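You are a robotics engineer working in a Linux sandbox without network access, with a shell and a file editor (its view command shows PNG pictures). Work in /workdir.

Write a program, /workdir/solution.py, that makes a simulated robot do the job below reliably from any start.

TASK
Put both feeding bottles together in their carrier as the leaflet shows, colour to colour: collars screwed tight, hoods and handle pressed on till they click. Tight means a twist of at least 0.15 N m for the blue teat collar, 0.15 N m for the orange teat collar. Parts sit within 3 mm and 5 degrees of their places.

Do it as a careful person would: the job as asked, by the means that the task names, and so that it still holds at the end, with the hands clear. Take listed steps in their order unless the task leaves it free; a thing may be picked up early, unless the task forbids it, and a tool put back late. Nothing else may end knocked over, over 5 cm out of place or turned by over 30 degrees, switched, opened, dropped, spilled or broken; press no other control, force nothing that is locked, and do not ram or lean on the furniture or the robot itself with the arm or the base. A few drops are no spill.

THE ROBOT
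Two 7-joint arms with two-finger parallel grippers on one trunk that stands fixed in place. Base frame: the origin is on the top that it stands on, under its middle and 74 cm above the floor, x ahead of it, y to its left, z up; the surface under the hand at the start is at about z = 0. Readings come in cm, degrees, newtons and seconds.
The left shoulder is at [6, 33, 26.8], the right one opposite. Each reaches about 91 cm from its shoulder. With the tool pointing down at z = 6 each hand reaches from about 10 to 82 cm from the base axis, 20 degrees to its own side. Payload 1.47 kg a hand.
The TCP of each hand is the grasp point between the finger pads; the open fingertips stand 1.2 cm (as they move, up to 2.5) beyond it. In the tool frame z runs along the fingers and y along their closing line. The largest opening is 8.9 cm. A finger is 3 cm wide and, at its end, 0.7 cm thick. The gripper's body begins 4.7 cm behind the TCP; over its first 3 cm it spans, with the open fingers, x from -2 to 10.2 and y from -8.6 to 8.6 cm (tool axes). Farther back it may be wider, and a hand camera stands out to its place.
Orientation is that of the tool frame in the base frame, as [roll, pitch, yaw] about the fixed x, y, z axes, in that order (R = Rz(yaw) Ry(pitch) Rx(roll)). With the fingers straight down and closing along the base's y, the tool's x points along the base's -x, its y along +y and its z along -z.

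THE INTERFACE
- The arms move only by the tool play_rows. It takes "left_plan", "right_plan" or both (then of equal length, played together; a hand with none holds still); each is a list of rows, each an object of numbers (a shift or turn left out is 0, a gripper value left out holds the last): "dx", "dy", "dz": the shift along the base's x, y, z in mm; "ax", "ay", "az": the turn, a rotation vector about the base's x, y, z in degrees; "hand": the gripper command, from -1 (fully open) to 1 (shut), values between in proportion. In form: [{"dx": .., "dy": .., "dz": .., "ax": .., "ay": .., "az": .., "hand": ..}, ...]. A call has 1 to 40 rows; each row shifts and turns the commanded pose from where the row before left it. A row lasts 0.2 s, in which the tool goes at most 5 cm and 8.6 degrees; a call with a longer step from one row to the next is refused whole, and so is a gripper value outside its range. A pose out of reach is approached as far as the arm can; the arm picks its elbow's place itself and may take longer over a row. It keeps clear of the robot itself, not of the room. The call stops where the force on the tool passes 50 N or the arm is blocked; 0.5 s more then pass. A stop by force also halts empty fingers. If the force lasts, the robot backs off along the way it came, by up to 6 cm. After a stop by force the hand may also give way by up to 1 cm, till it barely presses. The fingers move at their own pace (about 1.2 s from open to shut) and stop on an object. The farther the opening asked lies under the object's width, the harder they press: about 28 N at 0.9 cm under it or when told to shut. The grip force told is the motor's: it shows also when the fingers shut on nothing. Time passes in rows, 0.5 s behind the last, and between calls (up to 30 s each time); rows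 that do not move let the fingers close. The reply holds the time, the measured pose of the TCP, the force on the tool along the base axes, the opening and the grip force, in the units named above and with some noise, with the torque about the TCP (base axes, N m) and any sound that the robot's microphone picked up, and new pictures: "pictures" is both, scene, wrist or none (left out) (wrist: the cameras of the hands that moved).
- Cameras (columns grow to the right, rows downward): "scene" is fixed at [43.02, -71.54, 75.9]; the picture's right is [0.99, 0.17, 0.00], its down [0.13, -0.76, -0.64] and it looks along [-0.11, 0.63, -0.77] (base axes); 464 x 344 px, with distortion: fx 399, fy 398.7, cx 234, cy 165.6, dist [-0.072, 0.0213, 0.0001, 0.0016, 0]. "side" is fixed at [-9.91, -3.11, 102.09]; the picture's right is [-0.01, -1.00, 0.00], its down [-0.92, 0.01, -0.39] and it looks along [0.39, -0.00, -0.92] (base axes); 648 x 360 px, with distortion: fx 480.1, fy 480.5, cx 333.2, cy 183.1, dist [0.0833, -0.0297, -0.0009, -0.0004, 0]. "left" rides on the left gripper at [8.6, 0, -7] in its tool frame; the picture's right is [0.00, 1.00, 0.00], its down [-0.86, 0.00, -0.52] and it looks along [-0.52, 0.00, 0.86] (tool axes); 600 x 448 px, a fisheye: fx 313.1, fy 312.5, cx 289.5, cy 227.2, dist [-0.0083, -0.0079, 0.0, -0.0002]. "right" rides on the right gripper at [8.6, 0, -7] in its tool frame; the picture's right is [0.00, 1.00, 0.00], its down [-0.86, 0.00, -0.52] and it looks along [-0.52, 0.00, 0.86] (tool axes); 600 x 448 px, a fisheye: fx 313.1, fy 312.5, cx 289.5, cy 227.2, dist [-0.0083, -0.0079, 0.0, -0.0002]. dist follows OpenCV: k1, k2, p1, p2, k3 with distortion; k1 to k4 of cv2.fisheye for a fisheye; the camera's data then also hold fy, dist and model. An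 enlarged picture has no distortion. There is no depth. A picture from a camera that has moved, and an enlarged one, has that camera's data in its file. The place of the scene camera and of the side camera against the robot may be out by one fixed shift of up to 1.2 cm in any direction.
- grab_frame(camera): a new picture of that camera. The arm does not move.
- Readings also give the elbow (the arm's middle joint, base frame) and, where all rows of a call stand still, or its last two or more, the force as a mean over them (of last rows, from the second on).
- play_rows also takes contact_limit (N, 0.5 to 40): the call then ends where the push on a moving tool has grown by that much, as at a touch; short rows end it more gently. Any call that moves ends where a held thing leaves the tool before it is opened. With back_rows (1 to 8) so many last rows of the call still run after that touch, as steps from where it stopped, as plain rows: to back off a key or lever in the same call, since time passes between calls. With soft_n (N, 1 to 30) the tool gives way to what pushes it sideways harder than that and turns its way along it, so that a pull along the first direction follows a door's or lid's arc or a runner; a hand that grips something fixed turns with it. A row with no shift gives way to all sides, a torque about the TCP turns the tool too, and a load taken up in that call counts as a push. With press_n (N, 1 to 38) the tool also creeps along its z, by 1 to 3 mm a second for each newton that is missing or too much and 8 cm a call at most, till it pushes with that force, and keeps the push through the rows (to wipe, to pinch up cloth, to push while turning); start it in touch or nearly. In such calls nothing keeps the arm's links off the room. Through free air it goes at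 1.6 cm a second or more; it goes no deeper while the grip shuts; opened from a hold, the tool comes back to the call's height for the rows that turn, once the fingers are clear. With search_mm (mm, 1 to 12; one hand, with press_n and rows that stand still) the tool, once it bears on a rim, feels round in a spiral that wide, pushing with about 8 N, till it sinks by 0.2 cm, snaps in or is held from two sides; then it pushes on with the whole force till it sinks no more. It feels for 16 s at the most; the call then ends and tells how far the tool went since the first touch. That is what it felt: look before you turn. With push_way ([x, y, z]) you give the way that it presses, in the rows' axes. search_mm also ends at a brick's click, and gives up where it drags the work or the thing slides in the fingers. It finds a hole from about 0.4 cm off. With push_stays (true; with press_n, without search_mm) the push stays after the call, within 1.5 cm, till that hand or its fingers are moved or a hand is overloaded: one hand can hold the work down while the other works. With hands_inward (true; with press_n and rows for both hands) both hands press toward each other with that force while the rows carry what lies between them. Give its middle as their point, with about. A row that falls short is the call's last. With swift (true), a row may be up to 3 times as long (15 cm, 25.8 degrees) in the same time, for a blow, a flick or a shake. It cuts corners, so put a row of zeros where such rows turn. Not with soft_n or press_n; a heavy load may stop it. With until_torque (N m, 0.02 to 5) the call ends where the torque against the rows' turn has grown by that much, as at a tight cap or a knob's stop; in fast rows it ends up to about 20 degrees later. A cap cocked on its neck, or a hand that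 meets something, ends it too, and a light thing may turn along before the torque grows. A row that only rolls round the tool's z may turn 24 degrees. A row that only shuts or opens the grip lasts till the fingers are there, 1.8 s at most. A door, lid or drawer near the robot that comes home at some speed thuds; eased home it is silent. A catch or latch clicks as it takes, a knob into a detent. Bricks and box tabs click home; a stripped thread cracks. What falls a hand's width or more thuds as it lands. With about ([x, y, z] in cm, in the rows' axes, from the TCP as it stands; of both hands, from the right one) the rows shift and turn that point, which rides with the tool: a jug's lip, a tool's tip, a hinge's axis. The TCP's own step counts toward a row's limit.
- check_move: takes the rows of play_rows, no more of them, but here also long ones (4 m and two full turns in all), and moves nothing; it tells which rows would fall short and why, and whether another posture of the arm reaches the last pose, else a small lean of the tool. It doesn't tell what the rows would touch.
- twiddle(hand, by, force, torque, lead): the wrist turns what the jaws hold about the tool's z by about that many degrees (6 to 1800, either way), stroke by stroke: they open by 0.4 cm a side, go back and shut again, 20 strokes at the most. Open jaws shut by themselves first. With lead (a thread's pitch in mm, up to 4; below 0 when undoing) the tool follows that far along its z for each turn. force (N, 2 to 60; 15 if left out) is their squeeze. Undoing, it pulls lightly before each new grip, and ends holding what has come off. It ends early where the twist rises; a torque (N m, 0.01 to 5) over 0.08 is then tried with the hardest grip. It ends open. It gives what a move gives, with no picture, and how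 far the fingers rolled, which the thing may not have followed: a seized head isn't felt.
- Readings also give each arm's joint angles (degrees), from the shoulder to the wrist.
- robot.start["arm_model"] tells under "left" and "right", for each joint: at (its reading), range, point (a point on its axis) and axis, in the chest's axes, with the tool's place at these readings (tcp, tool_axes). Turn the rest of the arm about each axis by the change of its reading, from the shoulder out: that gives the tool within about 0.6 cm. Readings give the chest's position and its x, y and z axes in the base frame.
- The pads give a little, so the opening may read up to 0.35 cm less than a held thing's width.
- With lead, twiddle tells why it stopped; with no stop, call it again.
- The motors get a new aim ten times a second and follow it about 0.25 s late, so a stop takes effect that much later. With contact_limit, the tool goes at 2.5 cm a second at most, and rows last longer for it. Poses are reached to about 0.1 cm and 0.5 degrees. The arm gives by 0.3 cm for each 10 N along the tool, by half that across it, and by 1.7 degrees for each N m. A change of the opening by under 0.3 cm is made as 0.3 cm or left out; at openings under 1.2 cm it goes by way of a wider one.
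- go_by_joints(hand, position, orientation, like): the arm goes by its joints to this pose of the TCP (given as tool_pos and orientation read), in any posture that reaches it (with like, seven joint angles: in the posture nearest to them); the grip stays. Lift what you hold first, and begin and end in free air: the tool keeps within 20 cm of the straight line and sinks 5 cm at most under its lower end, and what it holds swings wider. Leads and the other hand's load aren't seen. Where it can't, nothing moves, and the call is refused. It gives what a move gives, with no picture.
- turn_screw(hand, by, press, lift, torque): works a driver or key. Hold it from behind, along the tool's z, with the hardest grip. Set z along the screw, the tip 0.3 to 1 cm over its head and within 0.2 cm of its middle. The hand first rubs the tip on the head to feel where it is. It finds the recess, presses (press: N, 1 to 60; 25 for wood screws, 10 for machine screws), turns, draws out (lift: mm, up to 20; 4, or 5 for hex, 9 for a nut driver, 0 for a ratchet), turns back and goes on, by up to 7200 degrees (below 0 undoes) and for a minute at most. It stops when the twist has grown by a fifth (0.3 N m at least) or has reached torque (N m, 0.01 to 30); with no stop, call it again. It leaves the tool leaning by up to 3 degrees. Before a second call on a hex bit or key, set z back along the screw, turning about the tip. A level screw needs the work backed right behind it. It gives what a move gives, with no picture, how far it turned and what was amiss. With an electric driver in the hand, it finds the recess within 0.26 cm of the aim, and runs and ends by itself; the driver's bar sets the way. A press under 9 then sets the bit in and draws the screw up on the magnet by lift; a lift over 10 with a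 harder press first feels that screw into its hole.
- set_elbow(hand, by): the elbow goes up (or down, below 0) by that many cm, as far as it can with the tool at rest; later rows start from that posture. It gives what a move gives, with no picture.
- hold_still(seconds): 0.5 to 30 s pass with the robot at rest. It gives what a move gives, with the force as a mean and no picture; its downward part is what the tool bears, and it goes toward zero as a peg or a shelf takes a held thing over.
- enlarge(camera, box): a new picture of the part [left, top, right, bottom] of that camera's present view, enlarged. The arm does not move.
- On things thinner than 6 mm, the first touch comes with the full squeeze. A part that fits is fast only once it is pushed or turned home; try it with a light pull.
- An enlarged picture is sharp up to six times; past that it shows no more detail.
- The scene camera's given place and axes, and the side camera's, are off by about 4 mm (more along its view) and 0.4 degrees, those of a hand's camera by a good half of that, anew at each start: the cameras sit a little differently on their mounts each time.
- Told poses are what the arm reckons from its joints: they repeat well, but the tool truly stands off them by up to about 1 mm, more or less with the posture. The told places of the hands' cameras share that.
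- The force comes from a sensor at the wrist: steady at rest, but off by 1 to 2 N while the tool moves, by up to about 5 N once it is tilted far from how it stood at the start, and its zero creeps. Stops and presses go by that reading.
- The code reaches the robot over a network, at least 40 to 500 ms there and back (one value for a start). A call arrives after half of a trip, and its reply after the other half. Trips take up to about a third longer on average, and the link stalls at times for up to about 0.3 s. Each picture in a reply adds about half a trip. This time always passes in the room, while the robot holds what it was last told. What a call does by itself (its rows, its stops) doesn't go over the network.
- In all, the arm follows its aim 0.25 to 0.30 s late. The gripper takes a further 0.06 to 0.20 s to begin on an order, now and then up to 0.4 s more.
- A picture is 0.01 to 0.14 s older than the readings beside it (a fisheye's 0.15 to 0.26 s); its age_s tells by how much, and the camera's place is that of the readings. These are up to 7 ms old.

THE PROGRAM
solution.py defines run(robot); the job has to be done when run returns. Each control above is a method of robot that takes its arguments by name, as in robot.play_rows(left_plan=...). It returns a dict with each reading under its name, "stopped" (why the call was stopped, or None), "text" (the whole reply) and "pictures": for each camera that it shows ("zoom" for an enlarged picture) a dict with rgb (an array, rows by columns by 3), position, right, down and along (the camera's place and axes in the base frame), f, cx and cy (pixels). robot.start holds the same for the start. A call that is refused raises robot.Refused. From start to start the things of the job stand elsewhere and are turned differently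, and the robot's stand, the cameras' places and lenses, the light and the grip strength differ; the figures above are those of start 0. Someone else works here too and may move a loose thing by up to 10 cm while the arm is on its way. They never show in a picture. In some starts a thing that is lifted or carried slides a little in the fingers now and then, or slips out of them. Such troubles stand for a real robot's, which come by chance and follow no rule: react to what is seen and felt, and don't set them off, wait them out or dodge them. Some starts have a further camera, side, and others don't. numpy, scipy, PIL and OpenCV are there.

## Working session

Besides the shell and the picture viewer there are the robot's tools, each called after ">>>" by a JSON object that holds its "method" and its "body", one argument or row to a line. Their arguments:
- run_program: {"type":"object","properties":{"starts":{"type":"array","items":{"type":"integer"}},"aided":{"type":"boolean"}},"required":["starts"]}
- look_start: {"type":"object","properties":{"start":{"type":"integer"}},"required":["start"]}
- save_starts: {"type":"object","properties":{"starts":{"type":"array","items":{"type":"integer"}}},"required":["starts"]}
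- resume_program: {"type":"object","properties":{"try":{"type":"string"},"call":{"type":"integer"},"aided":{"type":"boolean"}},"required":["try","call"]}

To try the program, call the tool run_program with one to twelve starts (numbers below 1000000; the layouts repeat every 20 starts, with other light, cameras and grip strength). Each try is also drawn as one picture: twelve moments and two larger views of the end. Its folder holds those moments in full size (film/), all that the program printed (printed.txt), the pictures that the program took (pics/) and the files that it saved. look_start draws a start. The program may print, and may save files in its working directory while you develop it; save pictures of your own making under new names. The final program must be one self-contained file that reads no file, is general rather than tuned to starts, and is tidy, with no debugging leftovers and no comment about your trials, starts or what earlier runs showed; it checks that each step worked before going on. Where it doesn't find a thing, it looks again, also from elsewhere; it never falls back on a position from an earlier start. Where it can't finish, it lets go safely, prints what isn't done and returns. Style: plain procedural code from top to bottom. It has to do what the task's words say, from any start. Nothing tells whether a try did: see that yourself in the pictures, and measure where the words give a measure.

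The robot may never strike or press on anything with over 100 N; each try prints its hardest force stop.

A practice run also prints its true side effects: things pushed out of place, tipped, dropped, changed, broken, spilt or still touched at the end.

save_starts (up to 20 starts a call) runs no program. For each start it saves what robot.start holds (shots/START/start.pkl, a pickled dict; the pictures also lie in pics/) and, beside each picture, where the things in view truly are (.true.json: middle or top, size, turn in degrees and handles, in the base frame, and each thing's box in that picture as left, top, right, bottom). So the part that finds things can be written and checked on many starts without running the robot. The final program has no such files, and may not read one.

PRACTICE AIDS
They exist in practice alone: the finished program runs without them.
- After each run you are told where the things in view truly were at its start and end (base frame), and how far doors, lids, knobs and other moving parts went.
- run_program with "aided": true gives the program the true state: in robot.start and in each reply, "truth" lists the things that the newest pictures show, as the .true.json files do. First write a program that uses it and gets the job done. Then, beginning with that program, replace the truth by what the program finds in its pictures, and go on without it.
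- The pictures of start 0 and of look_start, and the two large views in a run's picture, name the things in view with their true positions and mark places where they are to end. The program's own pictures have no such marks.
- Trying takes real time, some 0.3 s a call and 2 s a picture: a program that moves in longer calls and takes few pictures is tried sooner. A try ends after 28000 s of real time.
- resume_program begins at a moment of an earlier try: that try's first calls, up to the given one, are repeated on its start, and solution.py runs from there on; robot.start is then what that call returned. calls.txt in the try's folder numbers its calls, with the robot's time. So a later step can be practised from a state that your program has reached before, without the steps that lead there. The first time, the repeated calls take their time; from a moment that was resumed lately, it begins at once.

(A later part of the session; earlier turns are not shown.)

```bash
cd /workdir && python3 dev/summ.py 032 | head -80; cat runs/032_start71/log.txt | cut -c1-200 | tail -80
```

```text
032_start64 fetches 13 #108:measure_grip teat err [-0.9  -0.48 -0.95] | #108:slid blue teat 1.17 | #110:measure_grip teat err [-0.89 -0.46 -0.83] | #113:search | #114:thud | #116:measure_seat teat err [-12.98 -13.24  11.85] | #116:= measure_seat(blue teat) -> False ERR teat -12.98 -13.24 11.85 tilt 0/108 | #118:measure_seat teat err [-12.98 -13.24  11.85] | #118:= measure_seat(blue teat) -> False ERR teat -12.98 -13.24 11.85 tilt 0/108 | #118:locate_part teat err [-12.98 -13.24  11.85] | #118:= locate_part(blue teat) -> False ERR teat -12.98 -13.24 11.85 tilt 0/108 | #118:reloc | Gl75/1.10 | #131: stopped (left hand): the held thing left the tool; the commanded pose | #140:search | #162:search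 | twist 0.46 | #246:search | twist 0.57 | #315:DROP D blue hood t19 | #319:measure_seat hood err [-0.28 -1.27 -0.15] | #319:= measure_seat(blue hood) -> False ERR hood -0.28 -1.27 -0.15 tilt 0/19 | #322:locate_part hood err [-0.38 -0.02 -0.13] | real 2395 cpu 46
032_start67 fetches 13 #72:thud | #73:DROP C orange vent t79 | #77:measure_seat vent err [-12.14  -1.52   7.5 ] | #77:= measure_seat(orange vent) -> False ERR vent -12.14 -1.52 7.50 tilt 0/79 | #77:locate_part vent err [-12.14  -1.52   7.5 ] | #77:= locate_part(orange vent) -> False ERR vent -12.14 -1.52 7.50 tilt 0/79 | #77:reloc | Gl-65/7.20 | #93:= locate_carrier() -> False ERR carrier 0.11 0.20 0.00 tilt 0/0 | #93:= locate_seat(orange) -> False ERR bottle 0.08 0.22 0.00 tilt 0/0 | #93:reloc | #101:slid orange vent 0.34 | #143:search | #165:search | #184:DROP D blue collar t0 | twist 0.45 | #247:slid orange collar 0.62 | twist 0.43 | #309:locate_part hood err [2.22 7.28 0.05] | #309:= locate_part(blue hood) -> False ERR hood 2.22 7.28 0.05 tilt 0/0 | #309:reloc | real 2083 cpu 45
032_start70 fetches 15 #52:thud | #53:DROP C orange bottle t90 | #57:measure_seat bottle err [-9.07  5.03  3.2 ] | #57:= measure_seat(orange bottle) -> False ERR bottle -9.07 5.03 3.20 tilt 0/90 | #57:locate_part bottle err [-9.07  5.03  3.2 ] | #57:= locate_part(orange bottle) -> False ERR bottle -9.07 5.03 3.20 tilt 0/90 | #57:reloc | Gr55/4.60 | #71:slid orange bottle 0.54 | #73:slid orange bottle 0.56 | #133:search | #154:search | #173:search | twist 0.42 | #227:locate_part collar err [-7.74 -1.55 -0.  ] | #227:= locate_part(orange collar) -> False ERR collar -7.74 -1.55 -0.00 tilt 0/0 | #227:reloc | #245:search | twist 0.65 | #315:DROP D blue hood t18 | #319:measure_seat hood err [ 0.15  1.51 -0.15] | #319:= measure_seat(blue hood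) -> False ERR hood 0.15 1.51 -0.15 tilt 0/18 | real 2177 cpu 52
032_start71 fetches 19 #37:DROP D blue bottle t0 | #113:search | #134:search | twist 0.54 | #215:thud | #216:DROP C orange collar t173 | #220:measure_seat collar err [-12.43 -21.09  10.3 ] | #220:= measure_seat(orange collar) -> False ERR collar -12.43 -21.09 10.30 tilt 0/173 | #220:locate_part collar err [-12.43 -21.09  10.3 ] | #220:= locate_part(orange collar) -> False ERR collar -12.43 -21.09 10.30 tilt 0/173 | #220:reloc | #230:locate_part collar err [ 0.69  0.46 -0.2 ] | #230:= locate_part(orange collar) -> False ERR collar 0.69 0.46 -0.20 tilt 0/173 | #230:reloc | #236:locate_part collar err [ 0.77 -0.14 -0.2 ] | #239:locate_part collar err [ 0.77 -0.14 -0.2 ] | #239:= locate_part(orange collar) -> False ERR collar 0.77 -0.14 -0.20 tilt 0/173 | #245:measure_grip collar err [ 0.2  -0.04  0.43] | #245:slid orange collar 1.13 | #247:measure_grip collar err [ 0.05 -0.01  0.51] | #250:search | #254:measure_grip collar err [ 0.09 -0.07  0.52] | #257:search | #261:slid orange collar 0.52 | #266:search | #275:search | #285:locate_part collar err [0.43 0.01 0.63] | #291:locate_part collar err [ 0.28 -0.02  0.63] | #294:locate_part collar err [ 0.28 -0.02  0.63] | #294:= locate_part(orange collar) -> False ERR collar 0.28 -0.02 0.63 tilt 26/176 | #300:gripsup orange collar 0.49 | #300:measure_grip collar err [ 0.02 -0.07  0.66] | #303:search | #307:slid orange collar 0.41 | #312:search | #318:measure_grip collar err [-0.08  0.02  0.38] | #321:search | #330:search | #339:locate_part collar err [-0.05 -0.06  2.31] | #342:locate_part collar err [-0.05 -0.06  2.31] | #342:= locate_part(orange collar) -> False ERR collar -0.05 -0.06 2.31 tilt 35/163 | #347:locate_part collar err [-0.27 -0.1   2.31] | #350:locate_part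 collar err [-0.27 -0.1   2.31] | #350:= locate_part(orange collar) -> False ERR collar -0.27 -0.10 2.31 tilt 35/163 | #355:locate_part collar err [-0.27 -0.1   2.31] | #355:= locate_part(orange collar) -> False ERR collar -0.27 -0.10 2.31 tilt 35/163 | #355:reloc | #360:locate_part collar err [ 0.16  0.01 -0.9 ] | #360:= locate_part(orange collar) -> False ERR collar 0.16 0.01 -0.90 tilt 0/163 | #360:reloc | #366:locate_part collar err [ 0.12  0.05 -0.9 ] | #366:= locate_part(orange collar) -> False ERR collar 0.12 0.05 -0.90 tilt 0/163 | #366:reloc | #372:locate_part collar err [ 0.13 -0.01 -0.9 ] | #372:= locate_part(orange collar) -> False ERR collar 0.13 -0.01 -0.90 tilt 0/163 | #372:reloc | Gl-90/1.00 | #378:locate_part collar err [1.06 0.95 0.28] | #378:= locate_part(orange collar) -> False ERR collar 1.06 0.95 0.28 tilt 90/163 | #378:reloc | #381:!! fit_part(orange collar) Unfinished('the orange collar could not be put in its | real 2389 cpu 57
032_start72 fetches 15 #33:thud | #34:DROP C blue bottle t90 | #38:measure_seat bottle err [ -5.12 -15.57   2.8 ] | #38:= measure_seat(blue bottle) -> False ERR bottle -5.12 -15.57 2.80 tilt 0/90 | #38:locate_part bottle err [ -5.12 -15.57   2.8 ] | #38:= locate_part(blue bottle) -> False ERR bottle -5.12 -15.57 2.80 tilt 0/90 | #38:reloc | #107:thud | #108:DROP C blue vent t0 | #110:reloc | Gl-90/7.20 | Gl90/7.20 | #138:= measure_seat(blue vent) -> False ERR vent -0.21 0.11 0.00 tilt 0/0 | #159:search | #176:thud | #177:DROP C orange teat t108 | #181:measure_seat teat err [11.15 -0.19 -0.05] | #181:= measure_seat(orange teat) -> False ERR teat 11.15 -0.19 -0.05 tilt 0/0 | #181:locate_part teat err [11.15 -0.19 -0.05] | #181:= locate_part(orange teat) -> False ERR teat 11.15 -0.19 -0.05 tilt 0/0 | #181:reloc | Gl55/1.10 |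 #200:search | twist 0.56 | twist 0.53 | #383:DROP D orange hood t0 | real 1934 cpu 50
032_start73 fetches 25 #53:thud | #54:DROP C orange bottle t90 | #58:measure_seat bottle err [-27.92  15.16   3.2 ] | #58:= measure_seat(orange bottle) -> False ERR bottle -27.92 15.16 3.20 tilt 0/90 | #58:locate_part bottle err [-27.92  15.16   3.2 ] | #58:= locate_part(orange bottle) -> False ERR bottle -27.92 15.16 3.20 tilt 0/90 | #58:reloc | Gr-75/10.0 | Gr75/10.0 | Gr65/10.0 | Gr-65/10.0 | Gr55/10.0 | Gr45/10.0 | Gr75/10.0 | #114:LEANT | Gr-75/10.0 | #126: it found no way there; nothing moved | #128:reach | #130: it found no way there; nothing moved | #152:DROP C orange vent t79 | #156:measure_seat vent err [10.67 10.73  7.5 ] | #156:= measure_seat(orange vent) -> False ERR vent 10.67 10.73 7.50 tilt 0/79 | #156:locate_part vent err [10.67 10.73  7.5 ] | #156:= locate_part(orange vent) -> False ERR vent 10.67 10.73 7.50 tilt 0/79 | #156:reloc | Gl-75/7.20 | #161: it found no way there; nothing moved | #162:reach | #163:reach | Gr-90/7.20 | #175: it found no way there; nothing moved | #177:reach | #178:reach | #179: it found no way there; nothing moved | #204:DROP D blue vent t0 | #225:search | #246:search | twist 0.66 | #331:search | twist 0.57 | #414:locate_part hood err [2.41 6.52 0.05] | #414:= locate_part(orange hood) -> False ERR hood 2.41 6.52 0.05 tilt 0/0 | #414:reloc | #452:thud | #453:DROP C handle t91 | #455:reloc | Gr55/17.2 | #461:locate_part handle err [-0.04  0.04 -0.58] | #467: the held thing left the tool; the commanded pose is now the measured  | #469:reloc | Gr55/17.2 | #476:locate_part handle err [-0.04  0.03 -0.58] | #489:search | real 2672 cpu 78
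032_start74 fetches 14 #53:thud | #54:DROP C orange bottle t90 | #56:reloc | Gr-75/4.60 | #128:DROP D blue teat t0 | #150:search | #157:locate_part collar err [-4.85  0.6  -0.  ] | #157:= locate_part(blue collar) -> False ERR collar -4.85 0.60 -0.00 tilt 0/0 | #157:reloc | #174:DROP D blue collar t0 | twist 0.48 | #238:search | twist 0.53 | #357:thud | #358:DROP C handle t103 | #362:measure_seat handle err [1.43 0.75 6.9 ] | #362:= measure_seat(handle) -> False ERR handle 1.43 0.75 6.90 tilt 0/103 | #362:locate_part handle err [1.43 0.75 6.9 ] | #362:= locate_part(handle) -> False ERR handle 1.43 0.75 6.90 tilt 0/103 | #362:reloc | #370:locate_part handle err [-4.16  6.83  6.  ] | #370:= locate_part(handle) -> False ERR handle -4.16 6.83 6.00 tilt 0/103 | #370:reloc | #401:!! fit_part(handle) Unfinished('the handle is nowhere to be seen') | real 1909 cpu 66
032_start75 fetches 13 #55:DROP D orange bottle t0 | #112:search | #130:slid orange teat 0.53 | #133:search | twist 0.44 | twist 0.40 | #313:DROP D orange hood t13 | #317:measure_seat hood err [-0.27  0.91 -0.25] | #317:= measure_seat(orange hood) -> False ERR hood -0.27 0.91 -0.25 tilt 0/13 | #323:= locate_part(orange hood) -> False ERR hood -0.00 -0.10 -0.23 tilt 8/13 | #353:thud | #354:DROP B handle t0 | #356:reloc | real 2047 cpu 45
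032_start76 fetches 13 #53:slid orange bottle 0.68 | #73:DROP D orange vent t0 | #109:DROP C blue teat t0 | #113:measure_seat teat err [-4.11 -8.91 12.25] | #113:= measure_seat(blue teat) -> False ERR teat -4.11 -8.91 12.25 tilt 0/108 | #113:locate_part teat err [-4.11 -8.91 12.25] | #113:= locate_part(blue teat) -> False ERR teat -4.11 -8.91 12.25 tilt 0/108 | #113:reloc | Gl65/1.10 | #135:search | #156:search | #175:search | twist 0.43 | twist 0.60 | #358:thud | #359:DROP C handle t87 | #361:reloc | real 2073 cpu 45
032_start77 fetches 14 #52:thud | #53:DROP C orange bottle t90 | #55:reloc | Gr-90/10.0 | #68: it found no way there; nothing moved | #130:search | #151:search | #170:search | twist 0.41 | twist 0.65 | #338:DROP D orange hood t17 | #342:measure_seat hood err [-0.11 -1.21 -0.15] | #342:= measure_seat(orange hood) -> False ERR hood -0.11 -1.21 -0.15 tilt 0/17 | #342:locate_part hood err [-0.36 -0.56 -0.48] | #345:locate_part hood err [-0.31 -0.49 -0.48] | #382:thud | #383:DROP C handle t87 | #387:measure_seat handle err [-5.44 13.01  8.8 ] | #387:= measure_seat(handle) -> False ERR handle -5.44 13.01 8.80 tilt 0/87 | #387:locate_part handle err [-5.44 13.01  8.8 ] | #387:= locate_part(handle) -> False ERR handle -5.44 13.01 8.80 tilt 0/87 | #387:reloc | Gr90/17.2 | #397:locate_part handle err [-0.05 -0.14 -0.48] | #412:= measure_seat(handle) -> False ERR handle -0.04 0.02 0.00 tilt 0/0 | real 2133 cpu 52
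 = settle_askew(collar <[45.95 17.8   3.42] l34.5 h16> ((bottle,<[34.21  7.54  0.5 ] l0.0 h0>),(vent,<[34.21  7.54  4.9 ] l0.0 h0>),(teat,<[34.21  7.54 1 -> (<[46.06 17.56  2.67] l34.9 h30>,0.51) 
 = locate_part(orange collar) -> True ERR collar -0.05 -0.06 2.31 tilt 35/163
  #340 t817 l n2  p[47.51, 18.15, 11.04] o[-19.0, -159.2] F[0.2, -0.5, 0.5] Tz-0.03 w7.15/0 J[16, 17, 0, 113, 7, 67, -147]  
  #341 t821 l n14 {'contact_limit': 5} p[47.44, 18.16, 6.0] o[-19.0, -159.2] F[0.1, -0.7, 0.6] Tz-0.04 w7.15/0 J[16, 22, 0, 115, 7, 60, -148]  
  #342 t822 l n1 {'pictures': 'wrist'} p[47.45, 18.15, 6.01] o[-19.0, -159.2] F[0.2, -0.5, 0.5] Tz-0.03 w7.15/0 J[16, 22, 0, 115, 7, 60, -148]  
 = settle_askew(collar <[45.88 17.81  3.42] l34.5 h12> ((bottle,<[34.21  7.54  0.5 ] l0.0 h0>),(vent,<[34.21  7.54  4.9 ] l0.0 h0>),(teat,<[34.21  7.54 1 -> (<[45.54 17.39  3.24] l18.7 h8>,0.38) 
 = locate_part(orange collar) -> False ERR collar -0.05 -0.06 2.31 tilt 35/163
  #343 t824 l n2  p[47.45, 18.16, 6.01] o[-19.0, -158.7] F[0.3, -0.6, 0.4] Tz-0.03 w3.84/0 J[16, 22, 0, 116, 8, 60, -148]  
  #344 t825 l n2  p[47.45, 18.16, 6.0] o[-19.0, -158.7] F[0.3, -0.6, 0.4] Tz-0.04 w7.15/0 J[16, 22, 0, 116, 8, 60, -148]  
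>> fetch(orange collar)
 = choose_grasp(orange collar) -> (left,(200,25,(1.00,4.75,0.60,0.90))) 
  #345 t828 l n2  p[47.42, 18.16, 12.46] o[-18.9, -158.7] F[0.1, -0.1, 0.1] Tz-0.02 w7.15/0 J[15, 15, 0, 113, 7, 69, -146]  
  #346 t829 l go_by_joints n0  p[47.53, 18.05, 12.53] o[-9.3, -159.9] F[0.1, -0.5, 0.5] Tz-0.03 w7.15/0 J[18, 9, 1, 121, 1, 59, -142]  
  #347 t830 l n1 {'pictures': 'wrist'} p[47.51, 18.07, 12.51] o[-9.3, -159.9] F[0.3, -0.4, 0.4] Tz-0.02 w7.15/0 J[18, 9, 1, 121, 1, 59, -142]  
 = settle_askew(collar <[45.88 17.81  3.42] l34.5 h12> ((bottle,<[34.21  7.54  0.5 ] l0.0 h0>),(vent,<[34.21  7.54  4.9 ] l0.0 h0>),(teat,<[34.21  7.54 1 -> (<[46.04 17.81  2.32] l27.7 h14>,0.56) 
 = locate_part(orange collar) -> True ERR collar -0.27 -0.10 2.31 tilt 35/163
  #348 t831 l n2  p[47.23, 18.0, 11.09] o[-9.2, -163.9] F[0.2, -0.6, 0.4] Tz-0.02 w7.15/0 J[18, 10, 1, 122, 1, 57, -145]  
  #349 t834 l n14 {'contact_limit': 5} p[47.25, 18.02, 6.09] o[-9.2, -163.3] F[0.0, -0.6, 0.4] Tz-0.02 w7.15/0 J[17, 16, 1, 124, 0, 49, -144]  
  #350 t835 l n1 {'pictures': 'wrist'} p[47.26, 18.02, 6.12] o[-9.2, -163.3] F[0.2, -0.6, 0.5] Tz-0.02 w7.15/0 J[17, 16, 1, 124, 0, 49, -144]  
 = settle_askew(collar <[45.66 17.81  3.42] l34.5 h8> ((bottle,<[34.21  7.54  0.5 ] l0.0 h0>),(vent,<[34.21  7.54  4.9 ] l0.0 h0>),(teat,<[34.21  7.54 11 -> (<[45.54 16.88  4.96] l49.2 h-1>,0.51) 
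 = locate_part(orange collar) -> False ERR collar -0.27 -0.10 2.31 tilt 35/163
  #351 t838 l n2  p[47.26, 18.02, 6.11] o[-9.2, -163.3] F[0.1, -0.6, 0.5] Tz-0.02 w3.84/0 J[17, 16, 1, 124, 0, 49, -144]  
  #352 t839 l n2  p[47.26, 18.02, 6.11] o[-9.2, -163.3] F[0.1, -0.6, 0.5] Tz-0.02 w7.15/0 J[17, 16, 1, 124, 0, 49, -144]  
>> fetch(orange collar)
 = choose_grasp(orange collar) -> (left,(200,35,(1.00,4.75,0.60,0.90))) 
  #353 t841 l n2  p[47.28, 18.02, 12.59] o[-9.0, -163.4] F[-0.2, -0.7, 1.1] Tz-0.02 w7.15/0 J[17, 9, 2, 121, 1, 59, -144]  
  #354 t842 l go_by_joints n0  p[47.17, 17.95, 12.53] o[0.8, -164.7] F[0.3, -0.5, 0.6] Tz-0.01 w7.15/0 J[19, 4, 2, 129, -6, 48, -138]  
  #355 t843 l n1 {'pictures': 'wrist'} p[47.17, 17.96, 12.53] o[0.8, -164.7] F[0.4, -0.5, 0.6] Tz-0.01 w7.15/0 J[19, 4, 2, 129, -6, 48, -138]  
 = settle_askew(collar <[45.66 17.81  3.42] l34.5 h8> ((bottle,<[34.21  7.54  0.5 ] l0.0 h0>),(vent,<[34.21  7.54  4.9 ] l0.0 h0>),(teat,<[34.21  7.54 11 -> (<[45.65 17.94  3.06] l21.3 h-6>,0.45) 
 = locate_part(orange collar) -> False ERR collar -0.27 -0.10 2.31 tilt 35/163
>> relocate(orange collar [45.66 17.81  3.42])
  #356 t847 l go_by_joints n0  p[48.41, 16.69, 31.09] o[-10.0, -21.0] F[0.0, -0.7, 0.5] Tz-0.01 w7.15/0 J[18, -12, 2, 119, 0, 63, 0]  
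  #357 t848 l n1 {'pictures': 'wrist'} p[48.41, 16.7, 31.05] o[-10.0, -21.1] F[0.2, -0.6, 0.4] Tz-0.01 w7.15/0 J[18, -12, 2, 119, 0, 63, 0]  
>> fetch(orange collar)
 = choose_grasp(orange collar) -> (left,(190,-15,(1.00,4.75,0.60,0.90))) 
  #358 t854 l go_by_joints n0  p[46.88, 17.99, 9.54] o[-15.0, -169.8] F[0.2, -0.7, 0.6] Tz-0.04 w7.15/0 J[1, 14, 16, 121, 3, 58, -154]  
  #359 t855 l n2  p[46.79, 18.05, 7.42] o[-15.1, -170.4] F[0.2, -0.6, 0.5] Tz-0.03 w7.15/0 J[0, 16, 16, 122, 2, 54, -154]  
  #360 t856 l n1 {'pictures': 'wrist'} p[46.79, 18.05, 7.43] o[-15.0, -170.4] F[0.2, -0.5, 0.5] Tz-0.03 w7.15/0 J[0, 16, 16, 122, 2, 54, -154]  
 = settle_askew(collar <[46.76 18.01  0.  ] l0.0 h-0> ()) -> (<[46.5  17.93  1.4 ] l16.5 h3>,0.65) 
 = locate_part(orange collar) -> False ERR collar 0.16 0.01 -0.90 tilt 0/163
>> relocate(orange collar [46.76 18.01  0.  ])
  #361 t857 l n1  p[46.84, 18.02, 9.41] o[-14.9, -170.4] F[0.3, -0.6, 0.4] Tz-0.03 w7.15/0 J[0, 14, 17, 121, 3, 57, -155]  
  #362 t861 l go_by_joints n0  p[49.58, 16.98, 31.0] o[-10.1, -20.1] F[0.2, -0.4, 0.6] Tz-0.02 w7.15/0 J[19, -10, 1, 117, 0, 62, 0]  
  #363 t862 l n1 {'pictures': 'wrist'} p[49.58, 16.98, 31.0] o[-10.1, -20.2] F[0.1, -0.5, 0.5] Tz-0.01 w7.15/0 J[19, -10, 1, 117, 0, 62, 0]  
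>> fetch(orange collar)
 = choose_grasp(orange collar) -> (left,(190,-15,(1.00,4.75,0.60,0.90))) 
  #364 t867 l go_by_joints n0  p[46.84, 18.02, 9.49] o[-15.0, -170.1] F[0.2, -0.4, 0.3] Tz-0.03 w7.15/0 J[-1, 14, 19, 121, 2, 58, -153]  
  #365 t868 l n2  p[46.81, 18.06, 7.41] o[-15.0, -170.0] F[0.1, -0.5, 0.6] Tz-0.03 w7.15/0 J[-1, 17, 19, 122, 1, 55, -153]  
  #366 t869 l n1 {'pictures': 'wrist'} p[46.81, 18.07, 7.43] o[-15.0, -170.0] F[0.2, -0.5, 0.6] Tz-0.03 w7.15/0 J[-1, 17, 19, 122, 1, 55, -153]  
 = settle_askew(collar <[46.72 18.05  0.  ] l0.0 h-0> ()) -> (<[46.5  17.91  1.41] l16.4 h2>,0.68) 
 = locate_part(orange collar) -> False ERR collar 0.12 0.05 -0.90 tilt 0/163
>> relocate(orange collar [46.72 18.05  0.  ])
  #367 t870 l n1  p[46.78, 18.08, 9.49] o[-14.9, -170.0] F[0.2, -0.3, 0.6] Tz-0.02 w7.15/0 J[-2, 14, 19, 121, 2, 58, -153]  
  #368 t874 l go_by_joints n0  p[49.5, 17.04, 31.0] o[-10.0, -20.2] F[0.4, -0.6, 0.6] Tz0.00 w7.15/0 J[19, -11, 0, 117, 0, 63, 0]  
  #369 t875 l n1 {'pictures': 'wrist'} p[49.5, 17.03, 30.98] o[-9.9, -20.3] F[0.4, -0.6, 0.6] Tz-0.01 w7.15/0 J[19, -11, 0, 117, 0, 63, 0]  
>> fetch(orange collar)
 = choose_grasp(orange collar) -> (left,(190,-15,(1.00,4.75,0.60,0.90))) 
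  #370 t880 l go_by_joints n0  p[46.83, 17.95, 9.46] o[-14.9, -170.1] F[0.5, -1.0, 0.5] Tz-0.05 w7.15/0 J[-1, 14, 19, 121, 2, 58, -153]  
  #371 t882 l n2  p[46.77, 18.06, 7.44] o[-14.9, -170.0] F[0.3, -0.7, 0.6] Tz-0.04 w7.15/0 J[-1, 16, 18, 122, 1, 54, -153]  
  #372 t882 l n1 {'pictures': 'wrist'} p[46.77, 18.06, 7.46] o[-14.9, -170.0] F[0.3, -0.7, 0.5] Tz-0.04 w7.15/0 J[-1, 16, 18, 122, 1, 54, -153]  
 = settle_askew(collar <[46.73 17.99  0.  ] l0.0 h-0> ()) -> (<[46.5  17.93  1.43] l16.2 h4>,0.68) 
 = locate_part(orange collar) -> False ERR collar 0.13 -0.01 -0.90 tilt 0/163
>> relocate(orange collar [46.73 17.99  0.  ])
  #373 t884 l n1  p[46.78, 18.03, 9.48] o[-14.8, -170.0] F[0.2, -0.7, 0.5] Tz-0.04 w7.15/0 J[-1, 14, 19, 121, 2, 57, -153]  
  #374 t888 l go_by_joints n0  p[49.48, 16.97, 31.01] o[-10.2, -20.4] F[0.3, -0.8, 0.5] Tz-0.01 w7.15/0 J[19, -11, 1, 118, 0, 62, 0]  
  #375 t888 l n1 {'pictures': 'wrist'} p[49.49, 16.97, 30.99] o[-10.1, -20.5] F[0.3, -0.7, 0.4] Tz-0.01 w7.15/0 J[19, -11, 1, 118, 0, 62, 0]  
>> fetch(orange collar)
 = choose_grasp(orange collar) -> (left,(0.00,-90,(1.00,4.75,0.60,0.90))) 
  #376 t892 l go_by_joints n0  p[48.04, 19.6, 13.97] o[-0.1, 59.1] F[0.3, -0.7, 0.8] Tz-0.01 w7.15/0 J[14, 1, 3, 131, 0, 47, 77]  
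  #377 t893 l n3  p[48.02, 19.6, 9.78] o[-0.1, 59.1] F[0.2, -0.7, 0.5] Tz-0.01 w7.15/0 J[14, 6, 3, 133, 0, 40, 77]  
  #378 t894 l n1 {'pictures': 'wrist'} p[48.02, 19.6, 9.79] o[-0.1, 59.1] F[0.3, -0.7, 0.5] Tz-0.01 w7.15/0 J[14, 6, 3, 133, 0, 40, 77]  
 = settle_askew(collar <[47.04 17.92  2.38] l90.0 h59> ()) -> (<[46.9  17.15  3.51] l72.6 h70>,0.48) 
 = locate_part(orange collar) -> False ERR collar 1.06 0.95 0.28 tilt 90/163
>> relocate(orange collar [47.04 17.92  2.38])
  #379 t896 l n2  p[48.04, 19.6, 13.99] o[-0.1, 59.1] F[0.2, -0.6, 0.4] Tz-0.01 w7.15/0 J[14, 1, 3, 131, 0, 47, 76]  
  #380 t898 l go_by_joints n0  p[49.84, 16.9, 31.08] o[-10.3, -20.2] F[0.2, -0.7, 0.3] Tz-0.02 w7.15/0 J[17, -10, 2, 117, 0, 62, 0]  
  #381 t899 l n1 {'pictures': 'wrist'} p[49.84, 16.9, 31.04] o[-10.2, -20.1] F[0.3, -0.6, 0.3] Tz-0.02 w7.15/0 J[17, -10, 2, 117, 0, 62, 0]  
!! fit_part(orange collar) Unfinished('the orange collar could not be put in its place')
  #382 t901 l go_by_joints n0  p[32.96, 45.97, 32.01] o[-0.4, -0.1] F[0.4, -0.5, 0.5] Tz-0.02 w7.15/0 J[-25, -35, 0, 133, 0, 81, -26]  
real 2389 cpu 57
```

```bash
cd /workdir && cat src/f_work.py
```

```text
# ---------------------------------------------------------------- picking up and putting in

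def on_its_head(pose):
    return lean_of(pose) > 140


def grasp_pose(kind, pose, azimuth, lean, hold):
    """The tool pose that takes a part with the pads across its axis and the fingers off the floor.
    The azimuth and the lean count in the part's own frame, or in the base frame if it is on its head."""
    frame, reach = tool_frame(azimuth, lean), finger_reach(hold.width)
    corners = np.array([(-1.55, 0, reach), (1.55, 0, reach)])
    position = -frame @ (1.55 * np.clip(lean / 45, -1, 1), 0, reach - max(abs(lean) - 45, 0) / 50)
    position[2] = hold.height - hold.depth - np.min(corners @ frame[2])
    tool = compose(upright(*on_axis(pose, SHAPES[kind]["height"])) if on_its_head(pose) else pose, (position, frame))
    lowest = tool[0][2] + np.min(corners @ tool[1][2])
    return shifted(tool, UP * max(0, lowest_point(kind, pose) + 0.3 - lowest))


def seat_of(job, part):
    """Where a part's foot first comes to rest in the set."""
    below = stack_of(job, part.bottle) if part.bottle else []
    centre = below[0].pose[0] if below else socket_of(job, part.bottle)
    return np.array([centre[0], centre[1], ENTRIES[part.kind][1]])


def placing_pose(grip, foot, azimuth):
    """The tool pose at this azimuth that holds a part upright with its foot at this point."""
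    frame = frame_along(grip[1][:, 2]).T
    frame = turn(UP, azimuth - heading(frame[:, 1]) - 90) @ frame
    return foot - frame @ grip[0], frame


def placing_costs(job, hand, part, grip, hold):
    """For each azimuth: how hard it is for the arm to put a part in, and to see its seat, from there."""
    foot, posts = seat_of(job, part), obstacles(job, [part.name])
    posts = posts[np.linalg.norm(posts[:, :2] - foot[:2], axis=1) > 1]
    costs = pose_costs(job, hand, [placing_pose(grip, foot, a) for a in AZIMUTHS], hold.width + 1.5, posts)[0]
    for colour in {"blue", "orange"} - {part.bottle}:
        costs += 3 * np.maximum(np.cos(np.radians(AZIMUTHS - heading(socket_of(job, colour) - foot))), 0) ** 2
    return costs


def grasp_ways(pose):
    """The azimuths and leans at which a part that rests like this can be taken, each with its price."""
    if on_its_head(pose):
        return [(azimuth, lean, 0) for azimuth in AZIMUTHS for lean in (-45, 45)]
    if lean_of(pose) > 45:
        return [(heading(pose[1][2]) + 180 * (lean < 0), lean, (lean / 50) ** 2)
                for lean in (35, 45, 55, 65, 75, 90, -65, -75, -90)]
    return [(azimuth, lean, 0.6 * (lean != 0) + (lean / 25) ** 2)
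            for azimuth in AZIMUTHS for lean in (0, -15, 15, -25, 25, -35, 35)]


def choose_grasp(job, part):
    """The hand and the way (azimuth, lean, hold) that most easily take a part and set it upright in its seat."""
    usual, fallen, ways = HOLDS[part.kind], lean_of(part.pose) > 45, grasp_ways(part.pose)
    posts = obstacles(job, [part.name])
    posts = posts[fallen | (np.linalg.norm(posts[:, :2] - part.pose[0][:2], axis=1) > 1.6)]
    options = []
    for hold in [usual] + (OTHER_BOTTLE_HOLDS if fallen and part.kind == "bottle" else []):
        tools = [grasp_pose(part.kind, part.pose, azimuth, lean, hold) for azimuth, lean, _ in ways]
        grips = {lean: compose(inverse(tool), part.pose) for tool, (_, lean, _) in zip(tools, ways)}
        hidden = clearance(balls_at(SIGHT_LINE, tools), posts) < 0
        for hand, side in SIDES.items():
            across = -side * part.pose[0][1]
            costs = pose_costs(job, hand, tools, hold.width + 2.4, posts)[0] + 2 * hidden + 2 * (hold != usual)
            costs += 6 * (across > 0) + 2 * max(across - 12, 0)
            placing = {lean: 0 if on_its_head(part.pose) else placing_costs(job, hand, part, grip, hold).min()
                       for lean, grip in grips.items()}
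            for cost, tool, (azimuth, lean, price) in zip(costs, tools, ways):
                cost += price + placing[lean] + turning_cost(job, hand, azimuth_of(tool))
                options.append((cost + failure_cost(part, hand, azimuth, (lean, hold)), hand, (azimuth, lean, hold)))
    if min(options)[0] > 60:
        raise Unfinished(f"the {part.name} cannot be brought to its seat from where it lies")
    return min(options)[1:]


def turning_cost(job, hand, azimuth):
    return np.abs(wrap(azimuth - azimuth_of(tool_pose(job, hand)))) / 300


def failure_cost(part, hand, azimuth, action):
    """A price on ways that are like those which did not work."""
    return sum(max(0, 8 - abs(wrap(azimuth - a)) / 9) for h, a, act in part.failures if (h, act) == (hand, action))


def still_holds(job, hand, part):
    """Whether a part is still between the fingers; if so, its pose follows the hand."""
    if job.reply[hand + "_grasp_force"] < 2:
        return False
    part.pose = compose(tool_pose(job, hand), part.grip)
    return True


def seen_grip(view, part, guess):
    """The pose of a held part in the tool's frame as a picture shows it, and how well its edges agree."""
    tool, model = view["tool"], model_of(part.kind)
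    start = compose(tool, guess)
    pivot = on_axis(start, part.hold.height)
    shifts = shift_grid(2.1 if part.kind == "bottle" else 1.26, 0.07, tool[1][:, 0], tool[1][:, 2])
    tilted = [moved(start, np.radians([0, 0, 0, 0, tilt, 0]), pivot, tool[1]) for tilt in (0, -4, 4, -9, 9, -15, 15)]
    slid = max((slide_onto_edges(view, model, pose, shifts) for pose in tilted), key=lambda fit: fit[1])[0]
    fits = [fit_pose(view, model, pose, [0.3, 0.08, 0.5, 0.4, 3, 0.4], (), tool[1], pivot) for pose in (start, slid)]
    pose, support = fits[fits[1][1] > fits[0][1] + 0.08]
    return compose(inverse(tool), pose), support


def note_squeezed_look(view, part):
    """Note how a soft part looks once it is gripped, so that its change of shape is not taken for a slide."""
    seen, support = seen_grip(view, part, part.grip)
    if support > 0.4:
        part.seen = seen
        if lean_of(compose(inverse(part.grip), seen)) > SOFT[part.kind]:
            part.grip = seen


def measure_grip(view, part):
    """Follow a part that has slid in the fingers since it was last seen there."""
    seen, support = seen_grip(view, part, part.seen)
    slid = max(np.linalg.norm(on_axis(seen, h) - on_axis(part.seen, h)) for h in (0, SHAPES[part.kind]["height"]))
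    if support > 0.35 and slid > 0.15:
        part.grip, part.seen = compose(compose(seen, inverse(part.seen)), part.grip), seen
    part.pose = compose(view["tool"], part.grip)


def fetch(job, part):
    """One attempt to pick up a part. Returns the hand that holds it, or None."""
    hand, way = choose_grasp(job, part)
    azimuth, lean, part.hold = way
    planned, grasp, width = part.pose[0], grasp_pose(part.kind, part.pose, *way), part.hold.width
    above = posts_of(part.kind, part.pose)[:, 2].max() + 5 - grasp[0][2]
    part.failures.append((hand, azimuth, (lean, part.hold)))
    if not travel(job, hand, shifted(grasp, UP * above), width + 2.4):
        return None
    view = look(job, hand)
    if np.linalg.norm(middle_of(part.kind, part.pose) - socket_of(job, None)) < 14 and lean_of(part.pose) > 45:
        locate_carrier(job, view)
    if not locate_part(job, view, part) or np.linalg.norm(part.pose[0] - planned) > 2:
        part.failures.pop()
        relocate(job, part, planned)
        return None
    grasp = grasp_pose(part.kind, part.pose, *way)
    if not approach(job, hand, shifted(grasp, UP * (above - 1.2))):
        ease_to(job, hand, grasp, 5)
    if arrived(job, hand, grasp) and locate_part(job, look(job, hand), part):
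        grasp = grasp_pose(part.kind, part.pose, *way)
        if np.linalg.norm(grasp[0] - tool_pose(job, hand)[0]) > 0.13:
            ease_to(job, hand, grasp, 5)
    if not arrived(job, hand, grasp):
        return None
    set_opening(job, hand, width - part.hold.squeeze)
    if not width - 0.42 < opening(job, hand) < width + 0.35 or job.reply[hand + "_grasp_force"] < 2:
        set_opening(job, hand, width + 2.4)
        return None
    part.failures.pop()
    part.hand, part.taken_at = hand, tool_pose(job, hand)
    grip = compose(inverse(part.taken_at), part.pose)
    part.grip = part.seen = shifted(grip, -EYE[1] * grip[0][1])
    if part.kind in SOFT:
        note_squeezed_look(look(job, hand), part)
    move(job, hand, shifted(part.taken_at, UP * 2), 1.0)
    return hand


def aim(job, hand, part):
    """Hold a part just over its seat, as close pictures show both. Returns the azimuth, or None."""
    azimuth = None
    for _ in range(8):
        if not still_holds(job, hand, part):
            return None
        if azimuth is None:
            costs = placing_costs(job, hand, part, part.grip, part.hold) + turning_cost(job, hand, AZIMUTHS)
            azimuth = AZIMUTHS[np.argmin(costs + [failure_cost(part, hand, a, "place") for a in AZIMUTHS])]
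            over = placing_pose(part.grip, seat_of(job, part) * (1, 1, 0) + UP * (ENTRIES[part.kind][0] + 2.2), azimuth)
            if not travel(job, hand, over):
                part.failures.append((hand, azimuth, "place"))
                azimuth = None
                continue
        view = look(job, hand)
        if not still_holds(job, hand, part):
            return None
        measure_grip(view, part)
        if not locate_seat(job, view, part.bottle):
            part.failures.append((hand, azimuth, "place"))
            azimuth = None
            relocate(job, job.things["carrier"], seat_of(job, part))
            continue
        over = placing_pose(part.grip, seat_of(job, part) * (1, 1, 0) + UP * (ENTRIES[part.kind][0] + 1.2), azimuth)
        off = np.linalg.norm((over[0] - view["tool"][0])[:2]) + 0.15 * lean_of(part.pose)
        move(job, hand, over, 1.0)
        if off < 0.4 and still_holds(job, hand, part):
            return azimuth
    return None


def put_in(job, hand, part):
    """Lower a held part into its seat. Returns whether it has entered."""
    for _ in range(4):
        azimuth = aim(job, hand, part)
        if azimuth is None:
            return False
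        ease_to(job, hand, placing_pose(part.grip, seat_of(job, part) - UP * 0.15, azimuth), 4)
        if still_holds(job, hand, part) and part.pose[0][2] > ENTRIES[part.kind][2]:
            play(job, hand, [{}] * 3, press_n=6, search_mm=3, push_way=[0, 0, -1])
        if not still_holds(job, hand, part):
            return False
        if part.pose[0][2] < ENTRIES[part.kind][2]:
            return True
        part.failures.append((hand, azimuth, "place"))
    return False


def let_go(job, hand, part):
    """Open the fingers and rise till they are over the part."""
    set_opening(job, hand, part.hold.width + 1.6)
    part.grip = None
    rise(job, hand, max(1, posts_of(part.kind, part.pose)[:, 2].max() + 5.5 - tool_pose(job, hand)[0][2]))


def set_down(job, hand, part, tool):
    """Let go of a held part at this tool pose, where it is on the table."""
    if travel(job, hand, shifted(tool, UP * (SHAPES[part.kind]["height"] + 1))):
        ease_to(job, hand, tool, 4)
    still_holds(job, hand, part)
    let_go(job, hand, part)


def lay_down(job, hand, part, home):
    """Set a part that was taken from its head on its side, in the free place where it first stood,
    and turned so that it can be taken up again."""
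    kind, taken = part.kind, part.taken_at[1]
    frame = min((turn(taken[:, 1], degrees) @ taken for degrees in (-90, 90)), key=lambda frame: frame[2, 2])
    laying, taking = [], []
    for azimuth in AZIMUTHS:
        tool = np.zeros(3), turn(UP, azimuth) @ frame
        pose = compose(tool, part.grip)
        shift = middle_of(kind, home) - middle_of(kind, pose)
        shift[2] = lowest_point(kind, home) - lowest_point(kind, pose)
        laying.append(shifted(tool, shift))
        taking.append(grasp_pose(kind, shifted(pose, shift), heading(pose[1][2]), 60, part.hold))
    costs = sum(pose_costs(job, taker, tools, part.hold.width + 2.4, obstacles(job))[0]
                for taker, tools in ((hand, laying), (hand_near(home[0]), taking)))
    set_down(job, hand, part, laying[costs.argmin()])


def measure_seat(job, view, part):
    """Whether a picture shows a part standing in its seat, to which its pose is then corrected."""
    if not locate_seat(job, view, part.bottle):
        return False
    model, others = model_of(part.kind), bodies_near(job, part.pose[0], [part])
    seat = upright(*seat_of(job, part))
    slid = slide_onto_edges(view, model, seat, np.outer(np.arange(-1.2, 1.2, 0.05), UP), others)[0]
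    fits = [fit_pose(view, model, pose, [0.05, 0.05, 0.5, 1, 1, 0], others) for pose in (seat, slid)]
    pose, support = max(fits, key=lambda fit: fit[1])
    colour = colour_shares(view, part.kind, view["masks"][part.colour], pose[0][None], pose[1])[0][0]
    at_its_height = SEATS[part.kind] - 0.45 < pose[0][2] < ENTRIES[part.kind][2] + 0.1
    if support > 0.55 and colour > 0.35 and at_its_height and lean_of(pose) < 5:
        part.pose = upright(*pose[0][:2], pose[0][2] if part.kind in ("collar", "hood", "handle") else SEATS[part.kind])
        part.seated = True
    return part.seated


def fit_part(job, part):
    """Bring a part from wherever it lies to its seat. Returns the hand that did it."""
    home = part.pose
    for _ in range(12):
        hand = fetch(job, part)
        if hand is None:
            continue
        if on_its_head(part.pose):
            lay_down(job, hand, part, home)
            continue
        entered = put_in(job, hand, part)
        if not entered and still_holds(job, hand, part):
            set_down(job, hand, part, part.taken_at)
            continue
        left_at = tool_pose(job, hand)[0]
        let_go(job, hand, part)
        if np.linalg.norm((left_at - seat_of(job, part))[:2]) < 5:
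            part.pose = upright(*seat_of(job, part))
            if entered and measure_seat(job, look(job, hand), part):
                return hand
            view = face_carrier(job, hand, part.pose[0])
            if measure_seat(job, view, part):
                return hand
            if locate_part(job, view, part):
                continue
        relocate(job, part, left_at)
    raise Unfinished(f"the {part.name} could not be put in its place")


# ---------------------------------------------------------------- screwing and pressing

def over_stack(job, hand, colour, height, azimuth, width):
    """Bring an upright hand over a bottle or the handle, centred by a close look."""
    for _ in range(4):
        centre = socket_of(job, colour) * (1, 1, 0)
        if not travel(job, hand, (centre + UP * height, tool_frame(azimuth, 0)), width):
            continue
        if not locate_seat(job, look(job, hand), colour):
            if job.holder is None:
                relocate(job, job.things["carrier"], centre)
            continue
        found = (stack_of(job, colour)[0].pose[0] if colour else socket_of(job, None)) * (1, 1, 0)
        move(job, hand, (found + UP * (height - 0.8), tool_frame(azimuth, 0)), 1.0)
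        if np.linalg.norm(found - centre) < 0.6:
            return found
    raise Unfinished("the hand cannot be centred over the carrier")


def roll_rows(degrees, pace):
    count = int(abs(degrees) / pace) + 1
    return [{"az": degrees / count}] * count


def run_down(job, hand, collar):
    """Turn a collar down its thread in long strokes with a light grip, while the bottle stands free."""
    width, side = HOLDS["collar"].width, SIDES[hand]
    azimuth = heading(collar.pose[0] - shoulder_of(job, hand)) + 155
    over_foot = UP * (0.45 + finger_reach(width))
    for _ in range(3):
        centre = over_stack(job, hand, collar.bottle, 20, azimuth, width + 1.7)
        if ease_to(job, hand, (centre + UP * collar.pose[0][2] + over_foot, tool_frame(azimuth, 0)), 6):
            raise Unfinished(f"the fingers do not go round the {collar.name}")
        set_opening(job, hand, width - 0.4)
        play(job, hand, roll_rows(-155 - side * job.reply[hand + "_joint angles"][6], 15) + [{}], press_n=4)
        set_opening(job, hand, width + 1.7)
        collar.pose = upright(*centre[:2], max(tool_pose(job, hand)[0][2] - over_foot[2], SEATS["collar"]))
    collar.pose = upright(*centre[:2], SEATS["collar"])


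def hold_pose(centre, azimuth, back=0):
    """The pose of a hand that holds a bottle slantwise from this side, or stands back from that."""
    frame = tool_frame(azimuth, 54)
    return centre * (1, 1, 0) + UP * 5.9 - (1.4 + back) * frame[:, 2], frame


def choose_hold(job, collar):
    """Which hand holds a bottle and from which side, and the azimuth at which the other starts its strokes."""
    centre, posts = collar.pose[0] * (1, 1, 0), obstacles(job)
    posts = posts[(np.linalg.norm(posts[:, :2] - centre[:2], axis=1) > 1) & (posts[:, 2] > 0.5)]
    holds = [[hold_pose(centre, azimuth, back) for azimuth in AZIMUTHS] for back in (0, 7)]
    twists = [(centre + UP * 12.5, tool_frame(azimuth, 0)) for azimuth in AZIMUTHS]
    options = []
    for holder, side in SIDES.items():
        near, far = (pose_costs(job, holder, tools, 7.2, posts)[0] for tools in holds)
        turning, joints = pose_costs(job, OTHER[holder], twists, 6.4, posts)
        for cost, azimuth in zip(np.maximum(near, far), AZIMUTHS):
            cost += (wrap(azimuth - 90 * side) / 60) ** 4 + failure_cost(collar, holder, azimuth, "steady")
            for start in range(-20, 51, 10):
                first, last = (int(azimuth + 180 + start - stroke) // 10 % 36 for stroke in (0, 30))
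                if abs(joints[first, 6] - joints[last, 6]) < 60:
                    options.append((cost + max(turning[first], turning[last]) + ((start - 15) / 15) ** 2,
                                    holder, azimuth, AZIMUTHS[first]))
    if min(options)[0] > 60:
        raise Unfinished(f"the {collar.bottle} bottle cannot be held")
    return min(options)[1:]


def take_hold(job, holder, colour, azimuth):
    """Grip a bottle between the carrier and its collar. Returns whether the hand holds it."""
    bottle = stack_of(job, colour)[0]
    if not travel(job, holder, hold_pose(bottle.pose[0], azimuth, 7), 7.2):
        return False
    job.holder = holder
    if not locate_seat(job, look(job, holder), colour):
        return False
    move(job, holder, hold_pose(bottle.pose[0], azimuth, 4.5), 2)
    grip = hold_pose(bottle.pose[0], azimuth)
    if ease_to(job, holder, grip, 7) or not arrived(job, holder, grip):
        return False
    set_opening(job, holder, 0)
    return abs(opening(job, holder) - 5.1) < 0.3


def leave_hold(job):
    """Take both hands off a bottle: first the one that turned, then the one that held."""
    if job.holder:
        park(job, OTHER[job.holder])
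        set_opening(job, job.holder, 7.2)
        tool = tool_pose(job, job.holder)
        move(job, job.holder, shifted(tool, -7 * tool[1][:, 2]), 2)
        job.holder = None


def twist_tight(job, hand, collar, azimuth):
    """Turn a collar on its held bottle till it stands a twist well over what is asked. Returns that twist."""
    width = HOLDS["collar"].width
    centre = over_stack(job, hand, collar.bottle, 21, azimuth, width + 1.7)
    grasp = centre + UP * (SEATS["collar"] + 0.5 + finger_reach(width)), tool_frame(azimuth, 0)
    best = 0
    for _ in range(14):
        if ease_to(job, hand, grasp, 6):
            break
        zero = job.reply[hand + "_torque"][2]
        set_opening(job, hand, 0)
        turned, felt = 0, False
        while turned < 27 and best < TIGHT_TORQUE:
            if felt:
                play(job, hand, [{"az": -1.5}] + [{}] * 4)
                best = max(best, job.reply[hand + "_torque"][2] - zero)
            else:
                felt = play(job, hand, roll_rows(turned - 30, 1.6), until_torque=0.12) is not None
            turned = wrap(azimuth - heading(tool_pose(job, hand)[1][:, 0]))
        set_opening(job, hand, width + 1.7)
        if best >= TIGHT_TORQUE:
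            break
        move(job, hand, shifted(grasp, UP * 0.4))
    rise(job, hand, 10)
    return best


def tighten(job, collar):
    """Screw a collar tight with one hand while the other keeps its bottle from turning."""
    for _ in range(4):
        holder, azimuth, start = choose_hold(job, collar)
        collar.failures.append((holder, azimuth, "steady"))
        twist = twist_tight(job, OTHER[holder], collar, start) if take_hold(job, holder, collar.bottle, azimuth) else 0
        leave_hold(job)
        if twist >= 0.7 * TIGHT_TORQUE:
            return
    raise Unfinished(f"the {collar.name} is not tight")


def press_home(job, hand, part, clicks):
    """Press on a part's top with the shut fingers till one more than so many clicks has been heard."""
    top = SEATS[part.kind] + SHAPES[part.kind]["height"] + finger_reach(0)
    bearing = heading(part.pose[0] - shoulder_of(job, hand))
    azimuth = bearing + np.clip(wrap(azimuth_of(tool_pose(job, hand)) - bearing), -150, 150)
    for _ in range(3):
        centre = over_stack(job, hand, part.bottle, top + 3.5, azimuth, 6)
        set_opening(job, hand, 0)
        if not ease_to(job, hand, (centre + UP * (top + 0.6), tool_frame(azimuth, 0)), 4):
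            move(job, hand, (centre + UP * (top - 0.5), tool_frame(azimuth, 0)), 0.12, contact_limit=3)
        for force in (10, 16, 22, 28):
            play(job, hand, [{}] * 6, press_n=force)
            if job.clicks > clicks:
                break
        height = tool_pose(job, hand)[0][2]
        rise(job, hand, 5)
        if job.clicks > clicks and height < top + 0.35:
            part.pose = upright(*centre[:2], SEATS[part.kind])
            return
    raise Unfinished(f"the {part.name} does not click home")


# ---------------------------------------------------------------- the job

def new_thing(kind, bottle=None):
    """A thing, with the colour that it shows and the colour of the bottle that it belongs to."""
    name = f"{bottle} {kind}" if bottle else kind
    colour = {"vent": "green", "teat": "tan"}.get(kind, bottle or "white")
    return SimpleNamespace(name=name, kind=kind, colour=colour, bottle=bottle, pose=None, seated=False,
                           hand=None, hold=None, grip=None, failures=[])


def new_job(robot):
    things = [new_thing("carrier"), new_thing("handle")]
    for bottle in ("blue", "orange"):
        things += [new_thing(kind, bottle) for kind in ("bottle", "vent", "teat", "collar", "hood")]
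    return SimpleNamespace(robot=robot, start=robot.start, reply=robot.start, things={t.name: t for t in things},
                           fixtures=np.array(ROBOT_POSTS, float), edges={hand: 52 for hand in SIDES},
                           mounts={hand: HOME for hand in SIDES}, table_colours={}, blue_end=None,
                           parked=set(), holder=None, clicks=0)


def run(robot):
    job = new_job(robot)
    steps = ["blue bottle", "orange bottle", "orange vent", "blue vent", "blue teat", "orange teat",
             "blue collar", "orange collar", "blue hood", "orange hood", "handle"]
    try:
        survey(job)
        for hand in ("right", "left"):
            calibrate(job, hand)
        while steps:
            part = job.things[steps[0]]
            clicks = job.clicks
            hand = fit_part(job, part)
            if part.kind == "collar":
                run_down(job, hand, part)
                tighten(job, part)
            elif part.kind in ("hood", "handle"):
                press_home(job, hand, part, clicks)
            steps.pop(0)
    except (Unfinished, robot.Refused) as reason:
        print(f"Stopped: {reason}. Not done: {', '.join(steps)}.")
    leave_hold(job)
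    for hand in SIDES:
        part = held_by(job, hand)
        if part:
            set_down(job, hand, part, part.taken_at)
        park(job, hand)
```

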